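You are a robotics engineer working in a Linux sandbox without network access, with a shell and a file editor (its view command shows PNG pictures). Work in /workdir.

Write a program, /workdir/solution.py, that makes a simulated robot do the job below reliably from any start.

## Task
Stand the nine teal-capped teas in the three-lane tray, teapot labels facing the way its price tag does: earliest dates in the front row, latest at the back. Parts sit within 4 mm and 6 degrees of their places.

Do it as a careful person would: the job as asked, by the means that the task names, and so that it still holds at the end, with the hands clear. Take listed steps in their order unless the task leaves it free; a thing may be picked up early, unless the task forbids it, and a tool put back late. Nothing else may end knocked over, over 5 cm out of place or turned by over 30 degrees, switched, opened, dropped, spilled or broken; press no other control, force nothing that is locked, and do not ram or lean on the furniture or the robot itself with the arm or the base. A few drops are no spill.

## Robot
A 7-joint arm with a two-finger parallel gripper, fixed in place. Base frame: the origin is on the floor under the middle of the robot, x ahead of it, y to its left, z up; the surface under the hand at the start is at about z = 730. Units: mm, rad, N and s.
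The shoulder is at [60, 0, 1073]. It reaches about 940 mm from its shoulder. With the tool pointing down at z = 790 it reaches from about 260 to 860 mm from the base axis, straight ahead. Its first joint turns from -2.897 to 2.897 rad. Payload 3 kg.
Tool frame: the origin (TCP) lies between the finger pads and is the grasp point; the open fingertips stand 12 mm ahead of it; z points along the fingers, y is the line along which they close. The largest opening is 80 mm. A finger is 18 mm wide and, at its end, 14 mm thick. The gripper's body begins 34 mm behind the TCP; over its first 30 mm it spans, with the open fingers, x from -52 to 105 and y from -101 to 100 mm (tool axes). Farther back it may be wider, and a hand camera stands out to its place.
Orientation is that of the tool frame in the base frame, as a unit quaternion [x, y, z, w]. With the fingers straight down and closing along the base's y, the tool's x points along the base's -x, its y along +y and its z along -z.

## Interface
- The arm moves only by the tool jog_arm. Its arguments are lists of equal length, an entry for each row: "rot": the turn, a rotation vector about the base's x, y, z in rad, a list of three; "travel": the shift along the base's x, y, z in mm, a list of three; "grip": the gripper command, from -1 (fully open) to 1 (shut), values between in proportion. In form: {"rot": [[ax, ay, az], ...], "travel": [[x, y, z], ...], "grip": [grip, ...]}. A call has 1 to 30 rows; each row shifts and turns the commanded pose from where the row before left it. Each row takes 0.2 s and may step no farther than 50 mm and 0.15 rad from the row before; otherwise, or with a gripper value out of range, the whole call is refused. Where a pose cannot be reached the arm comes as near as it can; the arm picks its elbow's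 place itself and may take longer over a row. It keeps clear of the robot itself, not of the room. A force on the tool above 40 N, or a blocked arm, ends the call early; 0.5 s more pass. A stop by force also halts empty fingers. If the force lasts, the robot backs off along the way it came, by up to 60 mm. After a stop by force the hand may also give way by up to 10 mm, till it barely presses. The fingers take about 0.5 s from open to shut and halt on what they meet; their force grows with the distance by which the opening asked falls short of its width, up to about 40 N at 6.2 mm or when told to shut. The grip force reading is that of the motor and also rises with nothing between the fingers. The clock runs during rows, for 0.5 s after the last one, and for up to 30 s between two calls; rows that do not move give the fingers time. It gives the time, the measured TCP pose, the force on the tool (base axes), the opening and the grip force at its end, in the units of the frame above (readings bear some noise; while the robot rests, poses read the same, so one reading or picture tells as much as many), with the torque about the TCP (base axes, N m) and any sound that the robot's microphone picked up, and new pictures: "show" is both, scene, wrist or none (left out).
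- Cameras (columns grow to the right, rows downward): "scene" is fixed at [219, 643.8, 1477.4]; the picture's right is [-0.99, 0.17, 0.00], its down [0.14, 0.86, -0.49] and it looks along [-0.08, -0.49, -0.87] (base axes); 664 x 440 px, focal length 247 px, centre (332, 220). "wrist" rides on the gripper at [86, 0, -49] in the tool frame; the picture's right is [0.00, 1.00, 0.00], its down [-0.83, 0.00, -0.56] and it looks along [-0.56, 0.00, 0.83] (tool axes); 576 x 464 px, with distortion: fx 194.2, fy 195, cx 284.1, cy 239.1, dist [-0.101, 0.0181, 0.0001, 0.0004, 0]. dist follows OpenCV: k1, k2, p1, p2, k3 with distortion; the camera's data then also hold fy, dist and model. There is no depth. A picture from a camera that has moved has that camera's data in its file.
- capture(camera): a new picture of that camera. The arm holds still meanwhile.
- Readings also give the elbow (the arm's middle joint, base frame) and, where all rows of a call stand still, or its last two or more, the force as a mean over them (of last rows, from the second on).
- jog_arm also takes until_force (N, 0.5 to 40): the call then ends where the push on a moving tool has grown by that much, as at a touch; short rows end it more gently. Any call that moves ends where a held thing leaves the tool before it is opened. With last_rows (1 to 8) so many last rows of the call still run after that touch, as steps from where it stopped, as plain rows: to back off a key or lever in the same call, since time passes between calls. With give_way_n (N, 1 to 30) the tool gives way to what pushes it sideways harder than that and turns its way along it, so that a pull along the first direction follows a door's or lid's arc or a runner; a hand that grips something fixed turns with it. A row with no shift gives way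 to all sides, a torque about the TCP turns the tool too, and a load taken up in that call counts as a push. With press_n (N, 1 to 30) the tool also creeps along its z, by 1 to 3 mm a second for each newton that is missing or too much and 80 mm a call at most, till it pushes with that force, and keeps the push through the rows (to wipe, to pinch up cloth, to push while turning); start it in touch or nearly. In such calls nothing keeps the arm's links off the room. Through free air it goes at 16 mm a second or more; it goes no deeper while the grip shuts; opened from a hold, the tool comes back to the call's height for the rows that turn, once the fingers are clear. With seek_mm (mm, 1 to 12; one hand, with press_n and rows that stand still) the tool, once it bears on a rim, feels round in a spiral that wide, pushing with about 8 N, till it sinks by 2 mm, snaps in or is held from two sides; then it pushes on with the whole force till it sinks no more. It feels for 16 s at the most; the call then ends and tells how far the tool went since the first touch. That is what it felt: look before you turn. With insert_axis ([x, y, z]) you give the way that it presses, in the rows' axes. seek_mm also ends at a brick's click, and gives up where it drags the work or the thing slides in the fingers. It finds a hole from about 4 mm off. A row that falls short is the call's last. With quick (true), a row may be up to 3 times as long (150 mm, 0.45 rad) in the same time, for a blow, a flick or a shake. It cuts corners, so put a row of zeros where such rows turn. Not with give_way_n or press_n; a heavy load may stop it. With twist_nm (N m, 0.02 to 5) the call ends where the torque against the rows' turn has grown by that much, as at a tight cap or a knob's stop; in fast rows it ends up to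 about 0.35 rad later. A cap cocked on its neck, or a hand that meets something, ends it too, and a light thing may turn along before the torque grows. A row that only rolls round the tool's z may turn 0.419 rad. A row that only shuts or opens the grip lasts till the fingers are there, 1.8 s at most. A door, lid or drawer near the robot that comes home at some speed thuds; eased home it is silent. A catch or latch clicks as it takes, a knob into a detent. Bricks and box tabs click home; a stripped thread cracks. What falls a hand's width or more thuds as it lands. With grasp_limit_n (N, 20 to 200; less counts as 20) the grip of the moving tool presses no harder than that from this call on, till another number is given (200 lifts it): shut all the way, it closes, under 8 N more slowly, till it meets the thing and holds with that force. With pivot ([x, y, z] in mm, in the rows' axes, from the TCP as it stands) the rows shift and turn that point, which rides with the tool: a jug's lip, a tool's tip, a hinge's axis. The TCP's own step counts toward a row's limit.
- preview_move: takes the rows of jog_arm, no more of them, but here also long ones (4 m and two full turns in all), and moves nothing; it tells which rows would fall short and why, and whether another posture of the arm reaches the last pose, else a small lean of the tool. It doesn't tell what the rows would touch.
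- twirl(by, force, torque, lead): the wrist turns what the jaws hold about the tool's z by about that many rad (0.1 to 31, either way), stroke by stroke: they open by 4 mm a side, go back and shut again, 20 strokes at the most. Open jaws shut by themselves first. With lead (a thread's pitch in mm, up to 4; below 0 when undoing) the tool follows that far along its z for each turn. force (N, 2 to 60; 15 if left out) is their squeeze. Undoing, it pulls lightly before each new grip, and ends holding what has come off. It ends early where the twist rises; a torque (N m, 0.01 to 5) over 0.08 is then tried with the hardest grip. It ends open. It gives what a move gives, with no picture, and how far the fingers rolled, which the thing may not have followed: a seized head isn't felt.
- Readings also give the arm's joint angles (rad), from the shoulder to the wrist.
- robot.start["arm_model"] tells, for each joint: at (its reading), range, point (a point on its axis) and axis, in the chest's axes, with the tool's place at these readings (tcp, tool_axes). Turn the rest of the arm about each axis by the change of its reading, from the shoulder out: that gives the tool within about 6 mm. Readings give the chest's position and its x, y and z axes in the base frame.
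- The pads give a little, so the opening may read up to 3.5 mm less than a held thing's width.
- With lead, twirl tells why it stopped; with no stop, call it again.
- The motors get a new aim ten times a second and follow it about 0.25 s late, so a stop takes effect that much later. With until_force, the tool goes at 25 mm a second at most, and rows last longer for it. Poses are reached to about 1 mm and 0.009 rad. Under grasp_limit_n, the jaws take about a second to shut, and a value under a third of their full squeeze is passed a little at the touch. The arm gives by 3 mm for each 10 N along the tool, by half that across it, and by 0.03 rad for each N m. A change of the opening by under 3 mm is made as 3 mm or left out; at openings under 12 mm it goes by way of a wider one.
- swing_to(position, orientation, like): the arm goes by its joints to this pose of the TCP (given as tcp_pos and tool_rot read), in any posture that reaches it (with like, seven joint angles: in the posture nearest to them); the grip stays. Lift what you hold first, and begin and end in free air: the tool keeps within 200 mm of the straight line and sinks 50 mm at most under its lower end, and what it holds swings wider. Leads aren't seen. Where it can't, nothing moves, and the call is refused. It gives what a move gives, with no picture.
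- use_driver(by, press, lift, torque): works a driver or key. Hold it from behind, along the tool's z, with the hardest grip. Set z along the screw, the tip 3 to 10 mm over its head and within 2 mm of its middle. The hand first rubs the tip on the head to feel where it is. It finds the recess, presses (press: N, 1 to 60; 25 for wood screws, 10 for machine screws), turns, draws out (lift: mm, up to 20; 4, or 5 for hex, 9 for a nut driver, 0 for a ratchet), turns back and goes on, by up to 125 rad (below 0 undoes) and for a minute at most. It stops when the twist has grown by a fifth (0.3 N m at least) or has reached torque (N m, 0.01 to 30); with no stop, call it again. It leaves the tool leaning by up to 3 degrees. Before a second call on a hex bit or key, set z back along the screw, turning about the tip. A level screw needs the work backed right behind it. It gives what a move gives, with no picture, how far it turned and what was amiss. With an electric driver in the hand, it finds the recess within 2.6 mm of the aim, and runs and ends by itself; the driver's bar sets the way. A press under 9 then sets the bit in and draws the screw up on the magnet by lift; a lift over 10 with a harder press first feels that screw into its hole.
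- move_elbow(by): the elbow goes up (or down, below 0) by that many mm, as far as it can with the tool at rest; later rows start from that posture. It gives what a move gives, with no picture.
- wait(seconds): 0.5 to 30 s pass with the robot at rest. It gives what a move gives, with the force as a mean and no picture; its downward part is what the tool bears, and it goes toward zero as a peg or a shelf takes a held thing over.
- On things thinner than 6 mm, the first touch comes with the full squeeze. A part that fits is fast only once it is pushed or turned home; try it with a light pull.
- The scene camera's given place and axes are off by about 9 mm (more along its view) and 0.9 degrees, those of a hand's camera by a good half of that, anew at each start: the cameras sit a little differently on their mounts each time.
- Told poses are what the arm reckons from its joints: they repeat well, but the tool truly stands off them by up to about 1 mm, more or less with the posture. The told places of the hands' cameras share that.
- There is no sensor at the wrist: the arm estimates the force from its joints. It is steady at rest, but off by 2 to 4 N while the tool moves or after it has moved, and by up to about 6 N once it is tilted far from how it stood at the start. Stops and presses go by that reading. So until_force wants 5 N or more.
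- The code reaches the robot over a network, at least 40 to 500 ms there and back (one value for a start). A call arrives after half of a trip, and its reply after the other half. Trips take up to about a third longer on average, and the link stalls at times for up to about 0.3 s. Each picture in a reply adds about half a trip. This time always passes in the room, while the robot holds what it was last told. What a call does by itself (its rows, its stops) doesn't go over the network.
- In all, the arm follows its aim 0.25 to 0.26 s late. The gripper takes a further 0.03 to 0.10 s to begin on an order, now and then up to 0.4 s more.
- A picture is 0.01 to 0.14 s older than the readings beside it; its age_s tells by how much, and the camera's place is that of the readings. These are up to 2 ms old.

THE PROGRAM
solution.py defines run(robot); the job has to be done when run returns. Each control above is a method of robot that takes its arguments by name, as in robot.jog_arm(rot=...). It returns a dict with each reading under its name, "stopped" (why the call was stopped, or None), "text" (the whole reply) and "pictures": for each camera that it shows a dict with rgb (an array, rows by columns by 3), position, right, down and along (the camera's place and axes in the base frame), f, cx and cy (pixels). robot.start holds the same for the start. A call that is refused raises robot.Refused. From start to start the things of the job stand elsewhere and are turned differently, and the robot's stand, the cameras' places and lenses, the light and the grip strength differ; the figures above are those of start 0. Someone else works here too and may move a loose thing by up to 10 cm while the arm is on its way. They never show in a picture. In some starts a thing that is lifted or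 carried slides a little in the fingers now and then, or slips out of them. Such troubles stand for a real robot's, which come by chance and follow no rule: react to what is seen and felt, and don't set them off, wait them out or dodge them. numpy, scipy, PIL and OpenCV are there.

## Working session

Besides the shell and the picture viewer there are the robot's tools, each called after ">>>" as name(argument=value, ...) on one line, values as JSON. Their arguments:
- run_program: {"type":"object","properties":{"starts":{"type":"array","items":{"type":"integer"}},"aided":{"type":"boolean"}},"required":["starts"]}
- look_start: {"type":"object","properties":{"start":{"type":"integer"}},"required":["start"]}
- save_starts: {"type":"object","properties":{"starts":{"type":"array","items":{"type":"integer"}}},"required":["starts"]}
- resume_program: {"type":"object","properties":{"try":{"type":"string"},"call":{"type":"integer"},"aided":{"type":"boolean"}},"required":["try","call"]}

Start 0 reads:
clock: 0.0
tcp_pos: [399.7, 275.2, 983.9]
tool_rot: [0.0, 1.0, 0.0, 0.0]
contact_force: [0.0, 0.0, 0.0]
ft_torque: [0.0, 0.0, 0.0]
opening: 79.9
grasp_force: 0.0
joint angles: [0.672, -0.206, 0.009, 2.548, 0.002, 0.799, 0.679]
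elbow: [72.1, 11.0, 1398.9]
chest position: [0.0, -0.1, 1072.9]
chest axes: [[1.0, 0.0, 0.0], [0.0, 1.0, 0.0], [0.0, 0.0, 1.0]]
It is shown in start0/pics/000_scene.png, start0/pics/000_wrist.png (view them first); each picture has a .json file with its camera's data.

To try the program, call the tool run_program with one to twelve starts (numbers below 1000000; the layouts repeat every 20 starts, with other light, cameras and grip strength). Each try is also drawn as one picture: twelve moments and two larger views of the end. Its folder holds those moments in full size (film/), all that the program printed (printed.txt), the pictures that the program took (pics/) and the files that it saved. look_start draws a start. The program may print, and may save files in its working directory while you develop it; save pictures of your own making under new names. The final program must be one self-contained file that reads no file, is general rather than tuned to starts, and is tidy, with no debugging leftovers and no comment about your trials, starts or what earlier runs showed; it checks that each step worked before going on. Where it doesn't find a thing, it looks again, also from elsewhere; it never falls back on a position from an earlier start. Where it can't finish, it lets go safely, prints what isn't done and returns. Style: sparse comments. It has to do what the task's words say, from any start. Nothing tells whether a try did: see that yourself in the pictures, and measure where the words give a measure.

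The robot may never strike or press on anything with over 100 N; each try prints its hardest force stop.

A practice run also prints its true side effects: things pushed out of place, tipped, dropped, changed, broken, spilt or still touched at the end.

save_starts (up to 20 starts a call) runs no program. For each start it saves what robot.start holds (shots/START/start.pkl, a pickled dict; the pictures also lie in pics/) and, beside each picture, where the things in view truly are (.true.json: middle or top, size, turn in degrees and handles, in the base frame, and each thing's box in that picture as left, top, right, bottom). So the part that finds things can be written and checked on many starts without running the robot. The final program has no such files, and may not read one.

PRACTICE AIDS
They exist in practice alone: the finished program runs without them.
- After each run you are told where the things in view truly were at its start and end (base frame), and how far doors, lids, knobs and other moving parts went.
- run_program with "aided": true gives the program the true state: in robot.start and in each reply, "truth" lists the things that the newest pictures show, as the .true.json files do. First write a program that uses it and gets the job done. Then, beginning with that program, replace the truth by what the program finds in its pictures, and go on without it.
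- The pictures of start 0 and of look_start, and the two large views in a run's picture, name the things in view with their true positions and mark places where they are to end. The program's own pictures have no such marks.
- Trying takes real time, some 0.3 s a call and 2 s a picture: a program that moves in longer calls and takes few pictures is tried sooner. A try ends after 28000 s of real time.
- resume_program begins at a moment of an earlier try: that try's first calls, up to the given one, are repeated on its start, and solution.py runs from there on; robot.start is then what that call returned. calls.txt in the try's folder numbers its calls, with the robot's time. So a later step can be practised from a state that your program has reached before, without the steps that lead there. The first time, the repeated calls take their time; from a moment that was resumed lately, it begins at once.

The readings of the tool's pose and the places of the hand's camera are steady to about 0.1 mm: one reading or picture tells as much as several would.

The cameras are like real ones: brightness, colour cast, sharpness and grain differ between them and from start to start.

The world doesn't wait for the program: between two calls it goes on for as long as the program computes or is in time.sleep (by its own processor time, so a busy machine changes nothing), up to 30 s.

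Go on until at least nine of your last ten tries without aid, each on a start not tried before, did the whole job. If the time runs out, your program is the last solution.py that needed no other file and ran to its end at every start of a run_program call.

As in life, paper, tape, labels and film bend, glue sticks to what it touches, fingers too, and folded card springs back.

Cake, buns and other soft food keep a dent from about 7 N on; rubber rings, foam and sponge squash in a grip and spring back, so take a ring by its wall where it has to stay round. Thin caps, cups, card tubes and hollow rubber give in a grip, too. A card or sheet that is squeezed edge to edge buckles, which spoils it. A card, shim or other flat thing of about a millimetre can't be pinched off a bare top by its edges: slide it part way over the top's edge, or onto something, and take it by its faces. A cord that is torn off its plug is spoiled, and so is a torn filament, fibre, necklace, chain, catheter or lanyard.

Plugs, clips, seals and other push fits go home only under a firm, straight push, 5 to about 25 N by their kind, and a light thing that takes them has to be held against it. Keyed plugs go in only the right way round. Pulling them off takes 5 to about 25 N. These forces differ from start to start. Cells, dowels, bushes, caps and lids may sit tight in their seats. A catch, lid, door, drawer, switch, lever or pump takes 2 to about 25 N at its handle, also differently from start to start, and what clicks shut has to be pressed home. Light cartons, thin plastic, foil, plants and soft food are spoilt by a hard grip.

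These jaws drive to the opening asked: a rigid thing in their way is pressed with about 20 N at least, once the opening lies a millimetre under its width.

```bash
cd /workdir; ls -laR . | head -50; cat start0/pics/*.json; nproc; python3 -c "import cv2, scipy, numpy; print(cv2.__version__, scipy.__version__, numpy.__version__)"; pip list 2>/dev/null
```

```text
.:
total 16
drwxr-xr-x  4 agent agent 4096 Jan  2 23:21 .
drwxr-xr-x 22 root  root  4096 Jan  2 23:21 ..
drwxr-xr-x  2 agent agent 4096 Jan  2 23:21 pics
drwxr-xr-x  3 agent agent 4096 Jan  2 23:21 start0

./pics:
total 8
drwxr-xr-x 2 agent agent 4096 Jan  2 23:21 .
drwxr-xr-x 4 agent agent 4096 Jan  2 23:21 ..

./start0:
total 12
drwxr-xr-x 3 agent agent 4096 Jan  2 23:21 .
drwxr-xr-x 4 agent agent 4096 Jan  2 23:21 ..
drwxr-xr-x 2 agent agent 4096 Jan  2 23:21 pics

./start0/pics:
total 852
drwxr-xr-x 2 agent agent   4096 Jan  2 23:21 .
drwxr-xr-x 3 agent agent   4096 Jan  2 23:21 ..
-rw-r--r-- 1 agent agent    195 Jan  1  1970 000_scene.json
-rw-r--r-- 1 agent agent 479514 Jan  1  1970 000_scene.png
-rw-r--r-- 1 agent agent    269 Jan  1  1970 000_wrist.json
-rw-r--r-- 1 agent agent 371674 Jan  1  1970 000_wrist.png
{"position": [219.0, 643.8, 1477.4], "right": [-0.9863, 0.1652, 0.0], "down": [0.1436, 0.8575, -0.494], "along": [-0.0816, -0.4872, -0.8695], "f": 247.3, "cx": 332.0, "cy": 220.0, "age_s": 0.112}{"position": [313.8, 275.1, 1032.6], "right": [-0.0009, 1.0, -0.0002], "down": [0.827, 0.0008, 0.5622], "along": [0.5622, 0.0004, -0.827], "f": 194.2, "cx": 284.1, "cy": 239.1, "fy": 195.0, "dist": [-0.101, 0.0181, 0.0001, 0.0004, 0], "model": "radial", "age_s": 0.098}2
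4.12.0 1.16.1 2.3.5
```

View /workdir/start0/pics/000_scene.png

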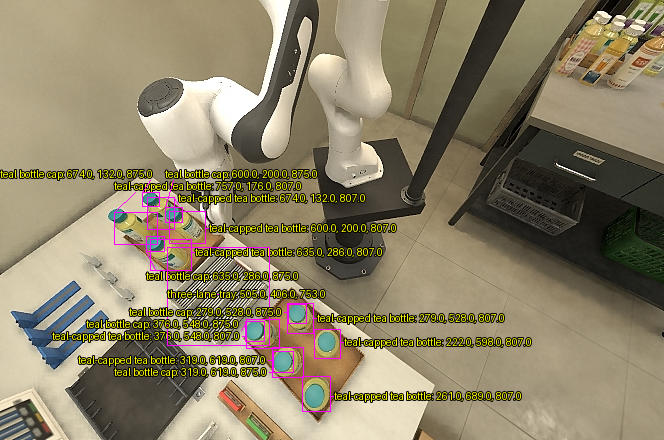

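View /workdir/start0/pics/000_wrist.png

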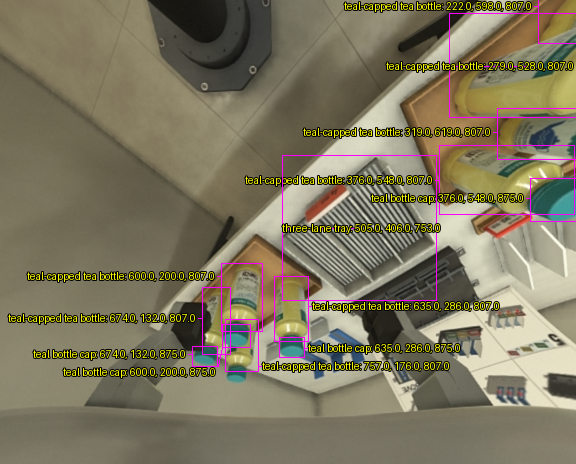

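>>> save_starts(starts=[0,1,2,3,4,5,6,7,8,9,10,11,12,13,14,15,16,17,18,19])

```text
shots/0: start.pkl, pics/000_scene.true.json, pics/000_wrist.true.json
shots/1: start.pkl, pics/000_scene.true.json, pics/000_wrist.true.json
shots/2: start.pkl, pics/000_scene.true.json, pics/000_wrist.true.json
shots/3: start.pkl, pics/000_scene.true.json, pics/000_wrist.true.json
shots/4: start.pkl, pics/000_scene.true.json, pics/000_wrist.true.json
shots/5: start.pkl, pics/000_scene.true.json, pics/000_wrist.true.json
shots/6: start.pkl, pics/000_scene.true.json, pics/000_wrist.true.json
shots/7: start.pkl, pics/000_scene.true.json, pics/000_wrist.true.json
shots/8: start.pkl, pics/000_scene.true.json, pics/000_wrist.true.json
shots/9: start.pkl, pics/000_scene.true.json, pics/000_wrist.true.json
shots/10: start.pkl, pics/000_scene.true.json, pics/000_wrist.true.json
shots/11: start.pkl, pics/000_scene.true.json, pics/000_wrist.true.json
shots/12: start.pkl, pics/000_scene.true.json, pics/000_wrist.true.json
shots/13: start.pkl, pics/000_scene.true.json, pics/000_wrist.true.json
shots/14: start.pkl, pics/000_scene.true.json, pics/000_wrist.true.json
shots/15: start.pkl, pics/000_scene.true.json, pics/000_wrist.true.json
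shots/16: start.pkl, pics/000_scene.true.json, pics/000_wrist.true.json
shots/17: start.pkl, pics/000_scene.true.json, pics/000_wrist.true.json
shots/18: start.pkl, pics/000_scene.true.json, pics/000_wrist.true.json
shots/19: start.pkl, pics/000_scene.true.json, pics/000_wrist.true.json
```

>>> look_start(start=1)

```text
clock: 0.0
tcp_pos: [471.3, 34.3, 1067.5]
tool_rot: [0.0, 1.0, 0.0, -0.001]
contact_force: [0.0, 0.0, 0.0]
ft_torque: [0.0, 0.0, 0.0]
opening: 79.9
grasp_force: 0.0
joint angles: [0.07, -0.405, 0.014, 2.501, 0.005, 1.045, 0.08]
elbow: [12.0, -2.1, 1395.9]
chest position: [0.1, -0.0, 1072.9]
chest axes: [[1.0, 0.0, 0.0], [0.0, 1.0, 0.0], [0.0, 0.0, 1.0]]
pictures: runs/002_start1/pics/000_scene.png, runs/002_start1/pics/000_wrist.png
```

```bash
cd /workdir; cat shots/0/pics/000_scene.true.json; echo; cat shots/0/pics/000_wrist.true.json; ls -R shots/0; python3 -c "
import pickle
d=pickle.load(open('shots/0/start.pkl','rb'))
for k,v in d.items():
    if k!='pictures': print(k,v)
for k,v in d['pictures'].items(): print(k,{a:(b if a!='rgb' else b.shape) for a,b in v.items()})
"
```

```text
{"time_s": 0.0, "things": [{"name": "teal-capped tea bottle", "centre": [261.0, 689.0, 807.0], "size": [58.0, 56.0, 146.0], "yaw": 149.0, "tilt": 0, "foot_top_z": [734.0, 880.0], "box": [302, 376, 330, 411]}, {"name": "teal-capped tea bottle", "centre": [319.0, 619.0, 807.0], "size": [58.0, 56.0, 146.0], "yaw": 24.0, "tilt": 0, "foot_top_z": [734.0, 880.0], "box": [272, 347, 303, 377]}, {"name": "teal-capped tea bottle", "centre": [376.0, 548.0, 807.0], "size": [58.0, 56.0, 146.0], "yaw": 109.0, "tilt": 0, "foot_top_z": [734.0, 880.0], "box": [246, 319, 279, 348]}, {"name": "teal-capped tea bottle", "centre": [222.0, 598.0, 807.0], "size": [58.0, 56.0, 146.0], "yaw":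 -171.0, "tilt": 0, "foot_top_z": [734.0, 880.0], "box": [314, 329, 340, 358]}, {"name": "teal-capped tea bottle", "centre": [279.0, 528.0, 807.0], "size": [58.0, 56.0, 146.0], "yaw": 134.0, "tilt": 0, "foot_top_z": [734.0, 880.0], "box": [287, 303, 313, 333]}, {"name": "teal-capped tea bottle", "centre": [635.0, 286.0, 807.0], "size": [58.0, 56.0, 146.0], "yaw": 168.0, "tilt": 0, "foot_top_z": [734.0, 880.0], "box": [150, 239, 191, 270]}, {"name": "teal-capped tea bottle", "centre": [757.0, 176.0, 807.0], "size": [58.0, 56.0, 146.0], "yaw": -17.0, "tilt": 0, "foot_top_z": [734.0, 880.0], "box": [114, 212, 157, 244]}, {"name": "teal-capped tea bottle", "centre": [674.0, 132.0, 807.0], "size": [58.0, 56.0, 146.0], "yaw": 128.0, "tilt": 0, "foot_top_z": [734.0, 880.0], "box": [147, 197, 174, 229]}, {"name": "teal-capped tea bottle", "centre": [600.0, 200.0, 807.0], "size": [58.0, 56.0, 146.0], "yaw": 68.0, "tilt": 0, "foot_top_z": [734.0, 880.0], "box": [169, 211, 205, 243]}, {"name": "teal bottle cap", "centre": [600.0, 200.0, 875.0], "size": [40.0, 39.0, 16.0], "yaw": 68.0, "tilt": 0, "foot_top_z": [867.0, 884.0], "box": [165, 207, 182, 222]}, {"name": "teal bottle cap", "centre": [635.0, 286.0, 875.0], "size": [40.0, 39.0, 16.0], "yaw": 168.0, "tilt": 0, "foot_top_z": [867.0, 884.0], "box": [146, 236, 164, 251]}, {"name": "three-lane tray", "centre": [505.0, 406.0, 753.0], "size": [198.0, 198.0, 46.0], "yaw": -45.0, "tilt": 0, "foot_top_z": [730.0, 776.0], "box": [167, 247, 269, 345]}, {"name": "teal bottle cap", "centre": [376.0, 548.0, 875.0], "size": [40.0, 39.0, 16.0], "yaw": 109.0, "tilt": 0, "foot_top_z": [867.0, 884.0], "box": [245, 321, 264, 341]}, {"name": "teal bottle cap", "centre": [279.0, 528.0, 875.0], "size": [40.0, 39.0, 16.0], "yaw": 134.0, "tilt": 0, "foot_top_z":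 [867.0, 884.0], "box": [288, 304, 306, 323]}, {"name": "teal bottle cap", "centre": [674.0, 132.0, 875.0], "size": [40.0, 39.0, 16.0], "yaw": 128.0, "tilt": 0, "foot_top_z": [867.0, 884.0], "box": [142, 192, 159, 206]}, {"name": "teal bottle cap", "centre": [319.0, 619.0, 875.0], "size": [40.0, 39.0, 16.0], "yaw": 24.0, "tilt": 0, "foot_top_z": [867.0, 884.0], "box": [273, 351, 293, 372]}]}
{"time_s": 0.0, "things": [{"name": "teal-capped tea bottle", "centre": [261.0, 689.0, 807.0], "size": [58.0, 56.0, 146.0], "yaw": 149.0, "tilt": 0, "foot_top_z": [734.0, 880.0]}, {"name": "teal-capped tea bottle", "centre": [319.0, 619.0, 807.0], "size": [58.0, 56.0, 146.0], "yaw": 24.0, "tilt": 0, "foot_top_z": [734.0, 880.0], "box": [497, 108, 591, 159]}, {"name": "teal-capped tea bottle", "centre": [376.0, 548.0, 807.0], "size": [58.0, 56.0, 146.0], "yaw": 109.0, "tilt": 0, "foot_top_z": [734.0, 880.0], "box": [439, 145, 574, 214]}, {"name": "teal-capped tea bottle", "centre": [222.0, 598.0, 807.0], "size": [58.0, 56.0, 146.0], "yaw": -171.0, "tilt": 0, "foot_top_z": [734.0, 880.0], "box": [538, -33, 623, 43]}, {"name": "teal-capped tea bottle", "centre": [279.0, 528.0, 807.0], "size": [58.0, 56.0, 146.0], "yaw": 134.0, "tilt": 0, "foot_top_z": [734.0, 880.0], "box": [449, 13, 609, 117]}, {"name": "teal-capped tea bottle", "centre": [635.0, 286.0, 807.0], "size": [58.0, 56.0, 146.0], "yaw": 168.0, "tilt": 0, "foot_top_z": [734.0, 880.0], "box": [274, 276, 308, 341]}, {"name": "teal-capped tea bottle", "centre": [757.0, 176.0, 807.0], "size": [58.0, 56.0, 146.0], "yaw": -17.0, "tilt": 0, "foot_top_z": [734.0, 880.0], "box": [225, 319, 258, 371]}, {"name": "teal-capped tea bottle", "centre": [674.0, 132.0, 807.0], "size": [58.0, 56.0, 146.0], "yaw": 128.0, "tilt": 0, "foot_top_z":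 [734.0, 880.0], "box": [202, 287, 230, 354]}, {"name": "teal-capped tea bottle", "centre": [600.0, 200.0, 807.0], "size": [58.0, 56.0, 146.0], "yaw": 68.0, "tilt": 0, "foot_top_z": [734.0, 880.0], "box": [221, 263, 262, 331]}, {"name": "teal bottle cap", "centre": [600.0, 200.0, 875.0], "size": [40.0, 39.0, 16.0], "yaw": 68.0, "tilt": 0, "foot_top_z": [867.0, 884.0], "box": [222, 324, 250, 347]}, {"name": "teal bottle cap", "centre": [635.0, 286.0, 875.0], "size": [40.0, 39.0, 16.0], "yaw": 168.0, "tilt": 0, "foot_top_z": [867.0, 884.0], "box": [279, 337, 304, 357]}, {"name": "three-lane tray", "centre": [505.0, 406.0, 753.0], "size": [198.0, 198.0, 46.0], "yaw": -45.0, "tilt": 0, "foot_top_z": [730.0, 776.0], "box": [282, 155, 436, 300]}, {"name": "teal bottle cap", "centre": [376.0, 548.0, 875.0], "size": [40.0, 39.0, 16.0], "yaw": 109.0, "tilt": 0, "foot_top_z": [867.0, 884.0], "box": [530, 178, 586, 221]}, {"name": "teal bottle cap", "centre": [279.0, 528.0, 875.0], "size": [40.0, 39.0, 16.0], "yaw": 134.0, "tilt": 0, "foot_top_z": [867.0, 884.0]}, {"name": "teal bottle cap", "centre": [674.0, 132.0, 875.0], "size": [40.0, 39.0, 16.0], "yaw": 128.0, "tilt": 0, "foot_top_z": [867.0, 884.0], "box": [192, 346, 217, 366]}, {"name": "teal bottle cap", "centre": [319.0, 619.0, 875.0], "size": [40.0, 39.0, 16.0], "yaw": 24.0, "tilt": 0, "foot_top_z": [867.0, 884.0]}]}shots/0:
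pics
start.pkl

shots/0/pics:
000_scene.json
000_scene.png
000_scene.true.json
000_wrist.json
000_wrist.png
000_wrist.true.json
stopped None
text clock: 0.0
tcp_pos: [399.7, 275.2, 983.9]
tool_rot: [0.0, 1.0, 0.0, 0.0]
contact_force: [0.0, 0.0, 0.0]
ft_torque: [0.0, 0.0, 0.0]
opening: 79.9
grasp_force: 0.0
joint angles: [0.672, -0.206, 0.009, 2.548, 0.002, 0.799, 0.679]
elbow: [72.1, 11.0, 1398.9]
chest position: [0.0, -0.1, 1072.9]
chest axes: [[1.0, 0.0, 0.0], [0.0, 1.0, 0.0], [0.0, 0.0, 1.0]]
clock 0.0
tcp_pos [399.7, 275.2, 983.9]
tool_rot [0.0, 1.0, 0.0, 0.0]
contact_force [0.0, 0.0, 0.0]
ft_torque [0.0, 0.0, 0.0]
opening 79.9
grasp_force 0.0
joint angles [0.672, -0.206, 0.009, 2.548, 0.002, 0.799, 0.679]
elbow [72.1, 11.0, 1398.9]
chest position [0.0, -0.1, 1072.9]
chest axes [[1.0, 0.0, 0.0], [0.0, 1.0, 0.0], [0.0, 0.0, 1.0]]
arm_model {'at': [0.67213, -0.20595, 0.00925, 2.54731, 0.00227, 0.80006, 0.67911], 'range': [[-2.86234, 2.86234], [-1.72788, 1.72788], [-2.86234, 2.86234], [0.10472, 3.03687], [-2.86234, 2.86234], [-0.57596, 3.12414], [-3.64774, 2.07694]], 'point': [[60.0, 0.0, 0.0], [60.0, 0.0, 0.0], [9.4, -40.2, 309.3], [72.1, 10.6, 326.2], [331.1, 220.0, 117.9], [331.1, 220.0, 117.9], [399.5, 275.3, 10.9]], 'axis': [[0.0, 0.0, 1.0], [-0.6226, 0.7825, 0.0], [-0.16, -0.1273, 0.9789], [-0.6298, 0.7768, -0.0019], [0.5582, 0.4508, -0.6966], [-0.6285, 0.7778, -0.0002], [0.0002, -0.0001, -1.0]], 'slides': [False, False, False, False, False, False, False], 'tcp': [399.6, 275.3, -89.1], 'tool_axes': [[-1.0, -0.0005, -0.0002], [-0.0005, 1.0, -0.0001], [0.0002, -0.0001, -1.0]]}
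scene {'position': array([ 219. ,  643.8, 1477.4]), 'right': array([-0.9863,  0.1652,  0.    ]), 'down': array([ 0.1436,  0.8575, -0.494 ]), 'along': array([-0.0816, -0.4872, -0.8695]), 'f': 247.3, 'cx': 332.0, 'cy': 220.0, 'age_s': 0.112, 'rgb': (440, 664, 3)}
wrist {'position': array([ 313.8,  275.1, 1032.6]), 'right': array([-9.e-04,  1.e+00, -2.e-04]), 'down': array([8.270e-01, 8.000e-04, 5.622e-01]), 'along': array([ 5.622e-01,  4.000e-04, -8.270e-01]), 'f': 194.2, 'cx': 284.1, 'cy': 239.1, 'fy': 195.0, 'dist': array([-1.01e-01,  1.81e-02,  1.00e-04,  4.00e-04,  0.00e+00]), 'model': 'radial', 'age_s': 0.098, 'rgb': (464, 576, 3)}
```

View /workdir/runs/002_start1/pics/000_scene.png

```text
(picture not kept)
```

View /workdir/runs/002_start1/pics/000_wrist.png

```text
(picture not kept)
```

```bash
cd /workdir; mkdir -p dev; cat > dev/survey.py <<'E'
import pickle,json,numpy as np,cv2
for s in range(20):
    d=pickle.load(open(f'shots/{s}/start.pkl','rb'))
    th={}
    for c in('scene','wrist'):
        for t in json.load(open(f'shots/{s}/pics/000_{c}.true.json'))['things']:
            th[(t['name'],tuple(t['centre']))]=t
    print('---',s,d['tcp_pos'],d['tool_rot'],d['joint angles'],d['chest position'])
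    for c in('scene','wrist'):
        p=d['pictures'][c];print(c,p['position'],p['along'],p['f'],p['cx'],p['cy'],p.get('dist'),p['rgb'].shape)
    b=[t for t in th.values() if t['name']=='teal-capped tea bottle']
    print('  bottles',len(b),b[0]['size'],b[0]['foot_top_z'],[(int(t['centre'][0]),int(t['centre'][1]),int(t['yaw'])) for t in b])
    for t in th.values():
        if 'teal' not in t['name']: print('  ',t)
for c in('scene','wrist'):
  for k in range(0,20,6):
    ims=[cv2.imread(f'shots/{s%20}/pics/000_{c}.png') for s in range(k,k+6)]
    ims=[cv2.resize(i,ims[0].shape[1::-1]) for i in ims]
    cv2.imwrite(f'dev/{c}{k}.png',np.vstack([np.hstack(ims[i:i+3]) for i in(0,3)]))
E
python3 dev/survey.py
```

```text
--- 0 [399.7, 275.2, 983.9] [0.0, 1.0, 0.0, 0.0] [0.672, -0.206, 0.009, 2.548, 0.002, 0.799, 0.679] [0.0, -0.1, 1072.9]
scene [ 219.   643.8 1477.4] [-0.0816 -0.4872 -0.8695] 247.3 332.0 220.0 None (440, 664, 3)
wrist [ 313.8  275.1 1032.6] [ 5.622e-01  4.000e-04 -8.270e-01] 194.2 284.1 239.1 [-1.01e-01  1.81e-02  1.00e-04  4.00e-04  0.00e+00] (464, 576, 3)
  bottles 9 [58.0, 56.0, 146.0] [734.0, 880.0] [(261, 689, 149), (319, 619, 24), (376, 548, 109), (222, 598, -171), (279, 528, 134), (635, 286, 168), (757, 176, -17), (674, 132, 128), (600, 200, 68)]
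   {'name': 'three-lane tray', 'centre': [505.0, 406.0, 753.0], 'size': [198.0, 198.0, 46.0], 'yaw': -45.0, 'tilt': 0, 'foot_top_z': [730.0, 776.0], 'box': [282, 155, 436, 300]}
--- 1 [471.3, 34.3, 1067.5] [0.0, 1.0, 0.0, -0.001] [0.07, -0.405, 0.014, 2.501, 0.005, 1.045, 0.08] [0.1, -0.0, 1072.9]
scene [ 222.1  643.7 1477.5] [ 0.1701 -0.49   -0.8549] 259.3 332.0 220.0 None (440, 664, 3)
wrist [ 385.6   34.  1116.2] [ 5.603e-01  2.000e-04 -8.283e-01] 194.2 284.1 239.1 [-1.01e-01  1.81e-02  1.00e-04  4.00e-04  0.00e+00] (464, 576, 3)
  bottles 9 [58.0, 56.0, 146.0] [734.0, 880.0] [(150, 639, 155), (214, 574, 30), (278, 510, 115), (119, 545, -165), (183, 480, 140), (577, 268, 173), (709, 171, -12), (631, 119, 133), (550, 179, 73)]
   {'name': 'shallow tea case', 'centre': [617.0, 184.0, 743.0], 'size': [270.0, 180.0, 26.0], 'yaw': -37.0, 'tilt': 0, 'foot_top_z': [730.0, 756.0], 'box': [282, 156, 419, 271]}
--- 2 [221.3, 326.3, 1006.8] [0.0, 1.0, 0.0, 0.0] [1.096, -0.485, 0.017, 2.737, 0.01, 0.89, 1.103] [0.1, 0.0, 1072.9]
scene [ 223.3  495.9 1316.8] [ 0.2521 -0.3223 -0.9125] 282.3 332.0 220.0 None (440, 664, 3)
wrist [ 135.4  325.9 1055.4] [ 5.631e-01  5.000e-04 -8.265e-01] 194.2 284.1 239.1 [-1.01e-01  1.81e-02  1.00e-04  4.00e-04  0.00e+00] (464, 576, 3)
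  bottles 9 [58.0, 56.0, 146.0] [734.0, 880.0] [(214, 553, 149), (271, 482, 24), (328, 411, 109), (174, 462, -171), (231, 391, 134), (613, 175, 173), (744, 76, -12), (665, 25, 133), (585, 86, 73)]
   {'name': 'shallow tea case', 'centre': [237.0, 454.0, 743.0], 'size': [270.0, 180.0, 26.0], 'yaw': -51.0, 'tilt': 0, 'foot_top_z': [730.0, 756.0], 'box': [260, 66, 450, 255]}
   {'name': 'three-lane tray', 'centre': [435.0, 265.0, 753.0], 'size': [198.0, 198.0, 46.0], 'yaw': -45.0, 'tilt': 0, 'foot_top_z': [730.0, 776.0], 'box': [191, 216, 320, 320]}
--- 3 [496.3, 92.5, 976.6] [0.0, 1.0, 0.0, 0.0] [0.208, -0.166, 0.0, 2.525, 0.0, 0.782, 0.209] [-0.1, 0.1, 1072.9]
scene [ 225.3  647.5 1317.1] [ 0.4159 -0.1981 -0.8876] 248.6 332.0 220.0 None (440, 664, 3)
wrist [ 410.7   92.2 1025.5] [ 5.618e-01  3.000e-04 -8.272e-01] 194.2 284.1 239.1 [-1.01e-01  1.81e-02  1.00e-04  4.00e-04  0.00e+00] (464, 576, 3)
  bottles 9 [58.0, 56.0, 146.0] [734.0, 880.0] [(254, 747, 150), (313, 677, 25), (372, 608, 110), (216, 655, -170), (275, 586, 135), (640, 291, 169), (763, 182, -16), (680, 137, 129), (605, 204, 69)]
   {'name': 'shallow tea case', 'centre': [672.0, 204.0, 743.0], 'size': [270.0, 180.0, 26.0], 'yaw': -41.0, 'tilt': 0, 'foot_top_z': [730.0, 756.0], 'box': [264, 186, 425, 308]}
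   {'name': 'three-lane tray', 'centre': [470.0, 442.0, 753.0], 'size': [198.0, 198.0, 46.0], 'yaw': -45.0, 'tilt': 0, 'foot_top_z': [730.0, 776.0], 'box': [415, 35, 603, 249]}
--- 4 [213.1, 394.6, 1029.1] [0.0, 1.0, 0.0, 0.0] [1.178, -0.323, 0.023, 2.532, 0.009, 0.932, 1.194] [0.1, -0.0, 1073.0]
scene [ 218.6  646.3 1476.3] [-0.1062 -0.2926 -0.9503] 270.3 332.0 220.0 None (440, 664, 3)
wrist [ 127.5  394.2 1077.9] [ 5.636e-01  2.000e-04 -8.261e-01] 194.2 284.1 239.1 [-1.01e-01  1.81e-02  1.00e-04  4.00e-04  0.00e+00] (464, 576, 3)
  bottles 9 [58.0, 56.0, 146.0] [734.0, 880.0] [(132, 736, 154), (196, 671, 29), (259, 606, 114), (101, 642, -166), (164, 577, 139), (542, 274, 175), (677, 181, -10), (600, 127, 135), (518, 184, 75)]
   {'name': 'three-lane tray', 'centre': [364.0, 406.0, 753.0], 'size': [198.0, 198.0, 46.0], 'yaw': -45.0, 'tilt': 0, 'foot_top_z': [730.0, 776.0], 'box': [226, 179, 361, 296]}
--- 5 [152.3, 372.1, 1030.1] [0.0, 1.0, 0.0, 0.0] [1.33, -0.456, -0.002, 2.646, 0.0, 0.951, 1.328] [0.1, 0.1, 1072.7]
scene [ 222.2  495.9 1316.5] [ 0.17   -0.3177 -0.9328] 226.5 332.0 220.0 None (440, 664, 3)
wrist [  66.5  371.8 1079. ] [ 0.5623 -0.001  -0.8269] 194.2 284.1 239.1 [-1.01e-01  1.81e-02  1.00e-04  4.00e-04  0.00e+00] (464, 576, 3)
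  bottles 9 [58.0, 56.0, 146.0] [734.0, 880.0] [(195, 615, 159), (264, 556, 34), (333, 496, 119), (172, 519, -161), (241, 459, 144), (630, 155, 168), (752, 46, -17), (670, 2, 128), (595, 69, 68)]
   {'name': 'shallow tea case', 'centre': [235.0, 522.0, 743.0], 'size': [270.0, 180.0, 26.0], 'yaw': -41.0, 'tilt': 0, 'foot_top_z': [730.0, 756.0], 'box': [285, 120, 448, 271]}
   {'name': 'green lane tag', 'centre': [368.0, 629.0, 757.0], 'size': [58.0, 7.0, 38.0], 'yaw': -45.0, 'tilt': 0, 'foot_top_z': [738.0, 776.0], 'box': [384, 269, 396, 281]}
--- 6 [394.3, 115.7, 1031.4] [0.0, 1.0, 0.002, 0.002] [0.414, -0.567, -0.082, 2.728, -0.051, 0.976, 0.374] [-0.1, -0.0, 1072.9]
scene [  52.9  644.8 1477.1] [ 0.2251 -0.4046 -0.8864] 254.4 332.0 220.0 None (440, 664, 3)
wrist [ 308.4  114.7 1080. ] [ 0.565   0.0018 -0.825 ] 194.2 284.1 239.1 [-1.01e-01  1.81e-02  1.00e-04  4.00e-04  0.00e+00] (464, 576, 3)
  bottles 9 [58.0, 56.0, 146.0] [734.0, 880.0] [(108, 731, 143), (157, 654, 18), (206, 578, 103), (59, 645, -177), (108, 568, 128), (584, 271, 150), (666, 129, -35), (574, 112, 110), (523, 199, 50)]
   {'name': 'shallow tea case', 'centre': [587.0, 178.0, 743.0], 'size': [270.0, 180.0, 26.0], 'yaw': -60.0, 'tilt': 0, 'foot_top_z': [730.0, 756.0], 'box': [241, 195, 384, 295]}
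   {'name': 'three-lane tray', 'centre': [364.0, 406.0, 753.0], 'size': [198.0, 198.0, 46.0], 'yaw': -45.0, 'tilt': 0, 'foot_top_z': [730.0, 776.0], 'box': [371, 45, 541, 235]}
   {'name': 'front stop', 'centre': [640.0, 364.0, 756.0], 'size': [58.0, 17.0, 52.0], 'yaw': -45.0, 'tilt': 0, 'foot_top_z': [730.0, 782.0], 'box': [377, 265, 404, 291]}
--- 7 [229.6, 495.4, 975.8] [0.002, 1.0, 0.0, 0.0] [1.223, 0.051, 0.017, 2.271, -0.002, 0.82, 1.244] [0.1, -0.0, 1073.0]
scene [ 398.6  647.2 1316.1] [-0.1097 -0.2179 -0.9698] 261.9 332.0 220.0 None (440, 664, 3)
wrist [ 143.7  495.2 1024.6] [ 0.5623 -0.0023 -0.8269] 194.2 284.1 239.1 [-1.01e-01  1.81e-02  1.00e-04  4.00e-04  0.00e+00] (464, 576, 3)
  bottles 9 [58.0, 56.0, 146.0] [734.0, 880.0] [(253, 739, 144), (303, 663, 19), (354, 588, 104), (205, 652, -176), (256, 577, 129), (696, 332, 168), (818, 224, -17), (736, 179, 128), (661, 245, 68)]
   {'name': 'shallow tea case', 'centre': [267.0, 639.0, 743.0], 'size': [270.0, 180.0, 26.0], 'yaw': -56.0, 'tilt': 0, 'foot_top_z': [730.0, 756.0], 'box': [274, 85, 471, 278]}
   {'name': 'three-lane tray', 'centre': [470.0, 442.0, 753.0], 'size': [198.0, 198.0, 46.0], 'yaw': -45.0, 'tilt': 0, 'foot_top_z': [730.0, 776.0], 'box': [194, 236, 328, 337]}
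--- 8 [231.1, 424.2, 1076.4] [-0.001, 1.0, 0.001, 0.001] [1.176, -0.274, 0.01, 2.356, 0.002, 1.058, 1.183] [-0.1, -0.1, 1073.0]
scene [ 401.1  497.  1476.1] [ 0.0892 -0.2345 -0.968 ] 308.6 332.0 220.0 None (440, 664, 3)
wrist [ 145.4  423.5 1125.2] [ 0.5634  0.001  -0.8262] 194.2 284.1 239.1 [-1.01e-01  1.81e-02  1.00e-04  4.00e-04  0.00e+00] (464, 576, 3)
  bottles 9 [58.0, 56.0, 146.0] [734.0, 880.0] [(257, 590, 160), (327, 531, 35), (396, 472, 120), (235, 493, -160), (304, 434, 145), (697, 181, 179), (838, 98, -6), (766, 38, 139), (680, 89, 79)]
   {'name': 'shallow tea case', 'centre': [298.0, 497.0, 743.0], 'size': [270.0, 180.0, 26.0], 'yaw': -40.0, 'tilt': 0, 'foot_top_z': [730.0, 756.0], 'box': [248, 109, 400, 250]}
   {'name': 'green lane tag', 'centre': [438.0, 629.0, 757.0], 'size': [58.0, 7.0, 38.0], 'yaw': -45.0, 'tilt': 0, 'foot_top_z': [738.0, 776.0], 'box': [356, 242, 381, 264]}
--- 9 [223.4, 332.9, 1036.5] [0.0, 1.0, 0.0, 0.0] [1.094, -0.51, 0.021, 2.67, 0.012, 0.979, 1.105] [-0.2, -0.1, 1072.9]
scene [ 224.3  499.6 1476.4] [ 0.332  -0.0293 -0.9428] 280.5 332.0 220.0 None (440, 664, 3)
wrist [ 137.5  332.7 1085.6] [ 0.5633  0.001  -0.8262] 194.2 284.1 239.1 [-1.01e-01  1.81e-02  1.00e-04  4.00e-04  0.00e+00] (464, 576, 3)
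  bottles 9 [58.0, 56.0, 146.0] [734.0, 880.0] [(174, 557, 159), (242, 498, 34), (311, 438, 119), (150, 461, -161), (219, 402, 144), (657, 130, 158), (759, 1, -27), (670, -28, 118), (608, 51, 58)]
   {'name': 'shallow tea case', 'centre': [214.0, 465.0, 743.0], 'size': [270.0, 180.0, 26.0], 'yaw': -41.0, 'tilt': 0, 'foot_top_z': [730.0, 756.0], 'box': [272, 32, 459, 237]}
   {'name': 'three-lane tray', 'centre': [435.0, 265.0, 753.0], 'size': [198.0, 198.0, 46.0], 'yaw': -45.0, 'tilt': 0, 'foot_top_z': [730.0, 776.0], 'box': [194, 205, 319, 310]}
--- 10 [471.5, 273.3, 1047.0] [0.0, 1.0, 0.0, 0.0] [0.585, -0.133, 0.002, 2.286, 0.0, 0.986, 0.586] [0.1, 0.0, 1072.9]
scene [  57.6  648.3 1318.4] [ 0.5963 -0.131  -0.792 ] 276.6 332.0 220.0 None (440, 664, 3)
wrist [ 385.8  273.  1095.9] [ 5.615e-01  3.000e-04 -8.275e-01] 194.2 284.1 239.1 [-1.01e-01  1.81e-02  1.00e-04  4.00e-04  0.00e+00] (464, 576, 3)
  bottles 9 [58.0, 56.0, 146.0] [734.0, 880.0] [(164, 607, 144), (215, 531, 19), (266, 456, 104), (117, 519, -176), (168, 444, 129), (576, 201, 166), (695, 88, -19), (611, 46, 126), (539, 115, 66)]
   {'name': 'three-lane tray', 'centre': [399.0, 300.0, 753.0], 'size': [198.0, 198.0, 46.0], 'yaw': -45.0, 'tilt': 0, 'foot_top_z': [730.0, 776.0], 'box': [211, -2, 398, 208]}
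   {'name': 'front stop', 'centre': [675.0, 258.0, 756.0], 'size': [58.0, 17.0, 52.0], 'yaw': -45.0, 'tilt': 0, 'foot_top_z': [730.0, 782.0], 'box': [269, 246, 288, 273]}
--- 11 [332.5, 433.5, 977.9] [0.0, 1.0, 0.0, 0.0] [1.009, 0.016, 0.002, 2.309, 0.0, 0.817, 1.011] [-0.0, -0.1, 1073.0]
scene [ 398.4  644.8 1476.9] [-0.1307 -0.4078 -0.9037] 316.8 332.0 220.0 None (440, 664, 3)
wrist [ 246.4  433.4 1026.5] [ 0.562  -0.001  -0.8271] 194.2 284.1 239.1 [-1.01e-01  1.81e-02  1.00e-04  4.00e-04  0.00e+00] (464, 576, 3)
  bottles 9 [58.0, 56.0, 146.0] [734.0, 880.0] [(126, 685, 165), (201, 633, 40), (275, 581, 125), (113, 586, -155), (188, 534, 150), (585, 244, 167), (706, 134, -18), (623, 90, 127), (549, 158, 67)]
   {'name': 'three-lane tray', 'centre': [399.0, 371.0, 753.0], 'size': [198.0, 198.0, 46.0], 'yaw': -45.0, 'tilt': 0, 'foot_top_z': [730.0, 776.0], 'box': [159, 132, 333, 293]}
   {'name': 'red lane tag', 'centre': [359.0, 638.0, 757.0], 'size': [58.0, 7.0, 38.0], 'yaw': -45.0, 'tilt': 0, 'foot_top_z': [738.0, 776.0], 'box': [394, 189, 442, 225]}
--- 12 [413.7, 14.9, 1074.5] [0.001, 1.0, 0.0, 0.0] [0.042, -0.613, 0.002, 2.646, 0.0, 1.11, 0.044] [0.1, 0.1, 1073.0]
scene [ 401.9  644.8 1477. ] [ 0.1512 -0.4103 -0.8993] 243.5 332.0 220.0 None (440, 664, 3)
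wrist [ 328.    15.  1123.5] [ 0.561  -0.0011 -0.8278] 194.2 284.1 239.1 [-1.01e-01  1.81e-02  1.00e-04  4.00e-04  0.00e+00] (464, 576, 3)
  bottles 9 [58.0, 56.0, 146.0] [734.0, 880.0] [(294, 710, 148), (350, 638, 23), (406, 567, 108), (253, 620, -172), (309, 548, 133), (744, 262, 156), (841, 130, -29), (751, 103, 116), (692, 184, 56)]
--- 13 [429.8, 224.5, 1014.6] [-0.001, 1.0, -0.001, -0.001] [0.545, -0.272, 0.0, 2.524, 0.0, 0.892, 0.545] [-0.0, 0.0, 1073.1]
scene [  51.1  642.  1318.5] [ 0.0834 -0.6256 -0.7757] 259.7 332.0 220.0 None (440, 664, 3)
wrist [ 343.9  224.  1063.7] [ 0.5615 -0.001  -0.8275] 194.2 284.1 239.1 [-1.01e-01  1.81e-02  1.00e-04  4.00e-04  0.00e+00] (464, 576, 3)
  bottles 9 [58.0, 56.0, 146.0] [734.0, 880.0] [(83, 577, 163), (156, 523, 38), (228, 468, 123), (66, 480, -157), (139, 425, 148), (565, 180, 151), (650, 40, -34), (558, 22, 111), (506, 108, 51)]
   {'name': 'three-lane tray', 'centre': [328.0, 300.0, 753.0], 'size': [198.0, 198.0, 46.0], 'yaw': -45.0, 'tilt': 0, 'foot_top_z': [730.0, 776.0], 'box': [234, -3, 448, 204]}
   {'name': 'front stop', 'centre': [605.0, 258.0, 756.0], 'size': [58.0, 17.0, 52.0], 'yaw': -45.0, 'tilt': 0, 'foot_top_z': [730.0, 782.0], 'box': [289, 245, 312, 276]}
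   {'name': 'shallow tea case', 'centre': [570.0, 87.0, 743.0], 'size': [270.0, 180.0, 26.0], 'yaw': -59.0, 'tilt': 0, 'foot_top_z': [730.0, 756.0], 'box': [139, 166, 296, 290]}
--- 14 [408.5, 281.2, 1056.5] [-0.004, 1.0, -0.003, 0.002] [0.656, -0.281, 0.024, 2.417, 0.002, 1.007, 0.67] [-0.2, -0.2, 1073.0]
scene [ 403.   501.  1476.1] [ 0.2281  0.0773 -0.9706] 325.0 332.0 220.0 None (440, 664, 3)
wrist [ 322.7  280.7 1105. ] [ 5.646e-01 -1.000e-04 -8.253e-01] 194.2 284.1 239.1 [-1.01e-01  1.81e-02  1.00e-04  4.00e-04  0.00e+00] (464, 576, 3)
  bottles 9 [58.0, 56.0, 146.0] [734.0, 880.0] [(323, 646, 146), (377, 573, 21), (431, 499, 106), (279, 557, -174), (333, 484, 131), (698, 240, 168), (819, 130, -17), (736, 86, 128), (662, 154, 68)]
   {'name': 'three-lane tray', 'centre': [541.0, 371.0, 753.0], 'size': [198.0, 198.0, 46.0], 'yaw': -45.0, 'tilt': 0, 'foot_top_z': [730.0, 776.0], 'box': [263, 165, 391, 283]}
--- 15 [22.1, 429.6, 1028.6] [0.002, 1.0, -0.001, 0.0] [1.066, -0.354, 0.576, 2.505, 0.236, 0.953, 1.478] [-0.0, -0.1, 1073.0]
scene [ 222.6  645.5 1476.7] [ 0.2026 -0.3487 -0.9151] 256.2 332.0 220.0 None (440, 664, 3)
wrist [ -61.   429.5 1073.5] [ 0.5625 -0.0019 -0.8267] 194.2 284.1 239.1 [-1.01e-01  1.81e-02  1.00e-04  4.00e-04  0.00e+00] (464, 576, 3)
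  bottles 9 [58.0, 56.0, 146.0] [734.0, 880.0] [(194, 663, 172), (275, 620, 47), (355, 578, 132), (194, 564, -148), (274, 521, 157), (681, 237, 172), (809, 136, -13), (730, 86, 132), (651, 148, 72)]
   {'name': 'shallow tea case', 'centre': [254.0, 581.0, 743.0], 'size': [270.0, 180.0, 26.0], 'yaw': -28.0, 'tilt': 0, 'foot_top_z': [730.0, 756.0], 'box': [286, 206, 412, 304]}
--- 16 [365.5, 423.4, 1011.4] [0.0, 1.0, 0.0, 0.0] [0.944, -0.005, 0.002, 2.238, 0.0, 0.909, 0.946] [-0.0, 0.1, 1073.0]
scene [ 397.3  645.9 1316.7] [-0.2082 -0.3209 -0.924 ] 257.6 332.0 220.0 None (440, 664, 3)
wrist [ 279.8  423.1 1060.3] [ 5.621e-01 -3.000e-04 -8.270e-01] 194.2 284.1 239.1 [-1.01e-01  1.81e-02  1.00e-04  4.00e-04  0.00e+00] (464, 576, 3)
  bottles 9 [58.0, 56.0, 146.0] [734.0, 880.0] [(188, 658, 156), (254, 595, 31), (319, 531, 116), (160, 563, -164), (225, 500, 141), (632, 200, 156), (729, 68, -29), (639, 42, 116), (580, 123, 56)]
   {'name': 'three-lane tray', 'centre': [435.0, 336.0, 753.0], 'size': [198.0, 198.0, 46.0], 'yaw': -45.0, 'tilt': 0, 'foot_top_z': [730.0, 776.0], 'box': [159, 123, 315, 274]}
   {'name': 'red lane tag', 'centre': [395.0, 602.0, 757.0], 'size': [58.0, 7.0, 38.0], 'yaw': -45.0, 'tilt': 0, 'foot_top_z': [738.0, 776.0], 'box': [371, 177, 413, 209]}
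--- 17 [364.1, 320.9, 1032.6] [0.0, 1.0, 0.0, 0.0] [0.803, -0.271, 0.009, 2.471, 0.003, 0.939, 0.808] [0.1, 0.0, 1073.0]
scene [ 398.3  643.2 1477.8] [-0.1334 -0.5308 -0.8369] 288.9 332.0 220.0 None (440, 664, 3)
wrist [ 278.5  320.5 1081.3] [ 5.609e-01  3.000e-04 -8.279e-01] 194.2 284.1 239.1 [-1.01e-01  1.81e-02  1.00e-04  4.00e-04  0.00e+00] (464, 576, 3)
  bottles 9 [58.0, 56.0, 146.0] [734.0, 880.0] [(142, 574, 172), (222, 532, 47), (303, 489, 132), (141, 475, -148), (221, 432, 157), (638, 159, 153), (728, 22, -32), (637, 1, 113), (582, 85, 53)]
   {'name': 'three-lane tray', 'centre': [435.0, 265.0, 753.0], 'size': [198.0, 198.0, 46.0], 'yaw': -45.0, 'tilt': 0, 'foot_top_z': [730.0, 776.0], 'box': [177, 124, 333, 272]}
   {'name': 'red lane tag', 'centre': [395.0, 532.0, 757.0], 'size': [58.0, 7.0, 38.0], 'yaw': -45.0, 'tilt': 0, 'foot_top_z': [738.0, 776.0], 'box': [387, 174, 429, 207]}
--- 18 [488.9, 15.3, 1061.1] [0.0, 1.0, 0.0, 0.0] [0.033, -0.346, 0.002, 2.466, 0.0, 1.023, 0.035] [-0.1, -0.0, 1073.1]
scene [ 407.2 -494.9 1319.2] [ 0.5623  0.3977 -0.725 ] 253.4 332.0 220.0 None (440, 664, 3)
wrist [ 403.    15.2 1110. ] [ 5.628e-01 -2.000e-04 -8.266e-01] 194.2 284.1 239.1 [-1.01e-01  1.81e-02  1.00e-04  4.00e-04  0.00e+00] (464, 576, 3)
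  bottles 9 [58.0, 56.0, 146.0] [734.0, 880.0] [(558, 294, 97), (537, 205, -28), (516, 117, 57), (462, 270, 137), (441, 182, 82), (578, -294, 113), (558, -456, -72), (475, -414, 73), (487, -315, 13)]
   {'name': 'three-lane tray', 'centre': [494.0, -70.0, 753.0], 'size': [198.0, 198.0, 46.0], 'yaw': -90.0, 'tilt': 0, 'foot_top_z': [730.0, 776.0], 'box': [160, 104, 295, 223]}
--- 19 [-4.5, 499.1, 1040.4] [0.0, 1.0, 0.0, 0.0] [0.656, -0.187, 1.014, 2.262, 0.19, 0.986, 1.557] [0.0, 0.1, 1073.0]
scene [ 216.3  643.  1478.5] [-0.2932 -0.5511 -0.7813] 222.5 332.0 220.0 None (440, 664, 3)
wrist [ -90.2  498.8 1089.5] [ 5.619e-01  5.000e-04 -8.273e-01] 194.2 284.1 239.1 [-1.01e-01  1.81e-02  1.00e-04  4.00e-04  0.00e+00] (464, 576, 3)
  bottles 9 [58.0, 56.0, 146.0] [734.0, 880.0] [(163, 673, 156), (229, 611, 31), (295, 548, 116), (135, 578, -164), (201, 515, 141), (647, 247, 165), (762, 131, -20), (677, 91, 125), (606, 162, 65)]
   {'name': 'shallow tea case', 'centre': [198.0, 579.0, 743.0], 'size': [270.0, 180.0, 26.0], 'yaw': -44.0, 'tilt': 0, 'foot_top_z': [730.0, 756.0], 'box': [253, 194, 392, 301]}
```

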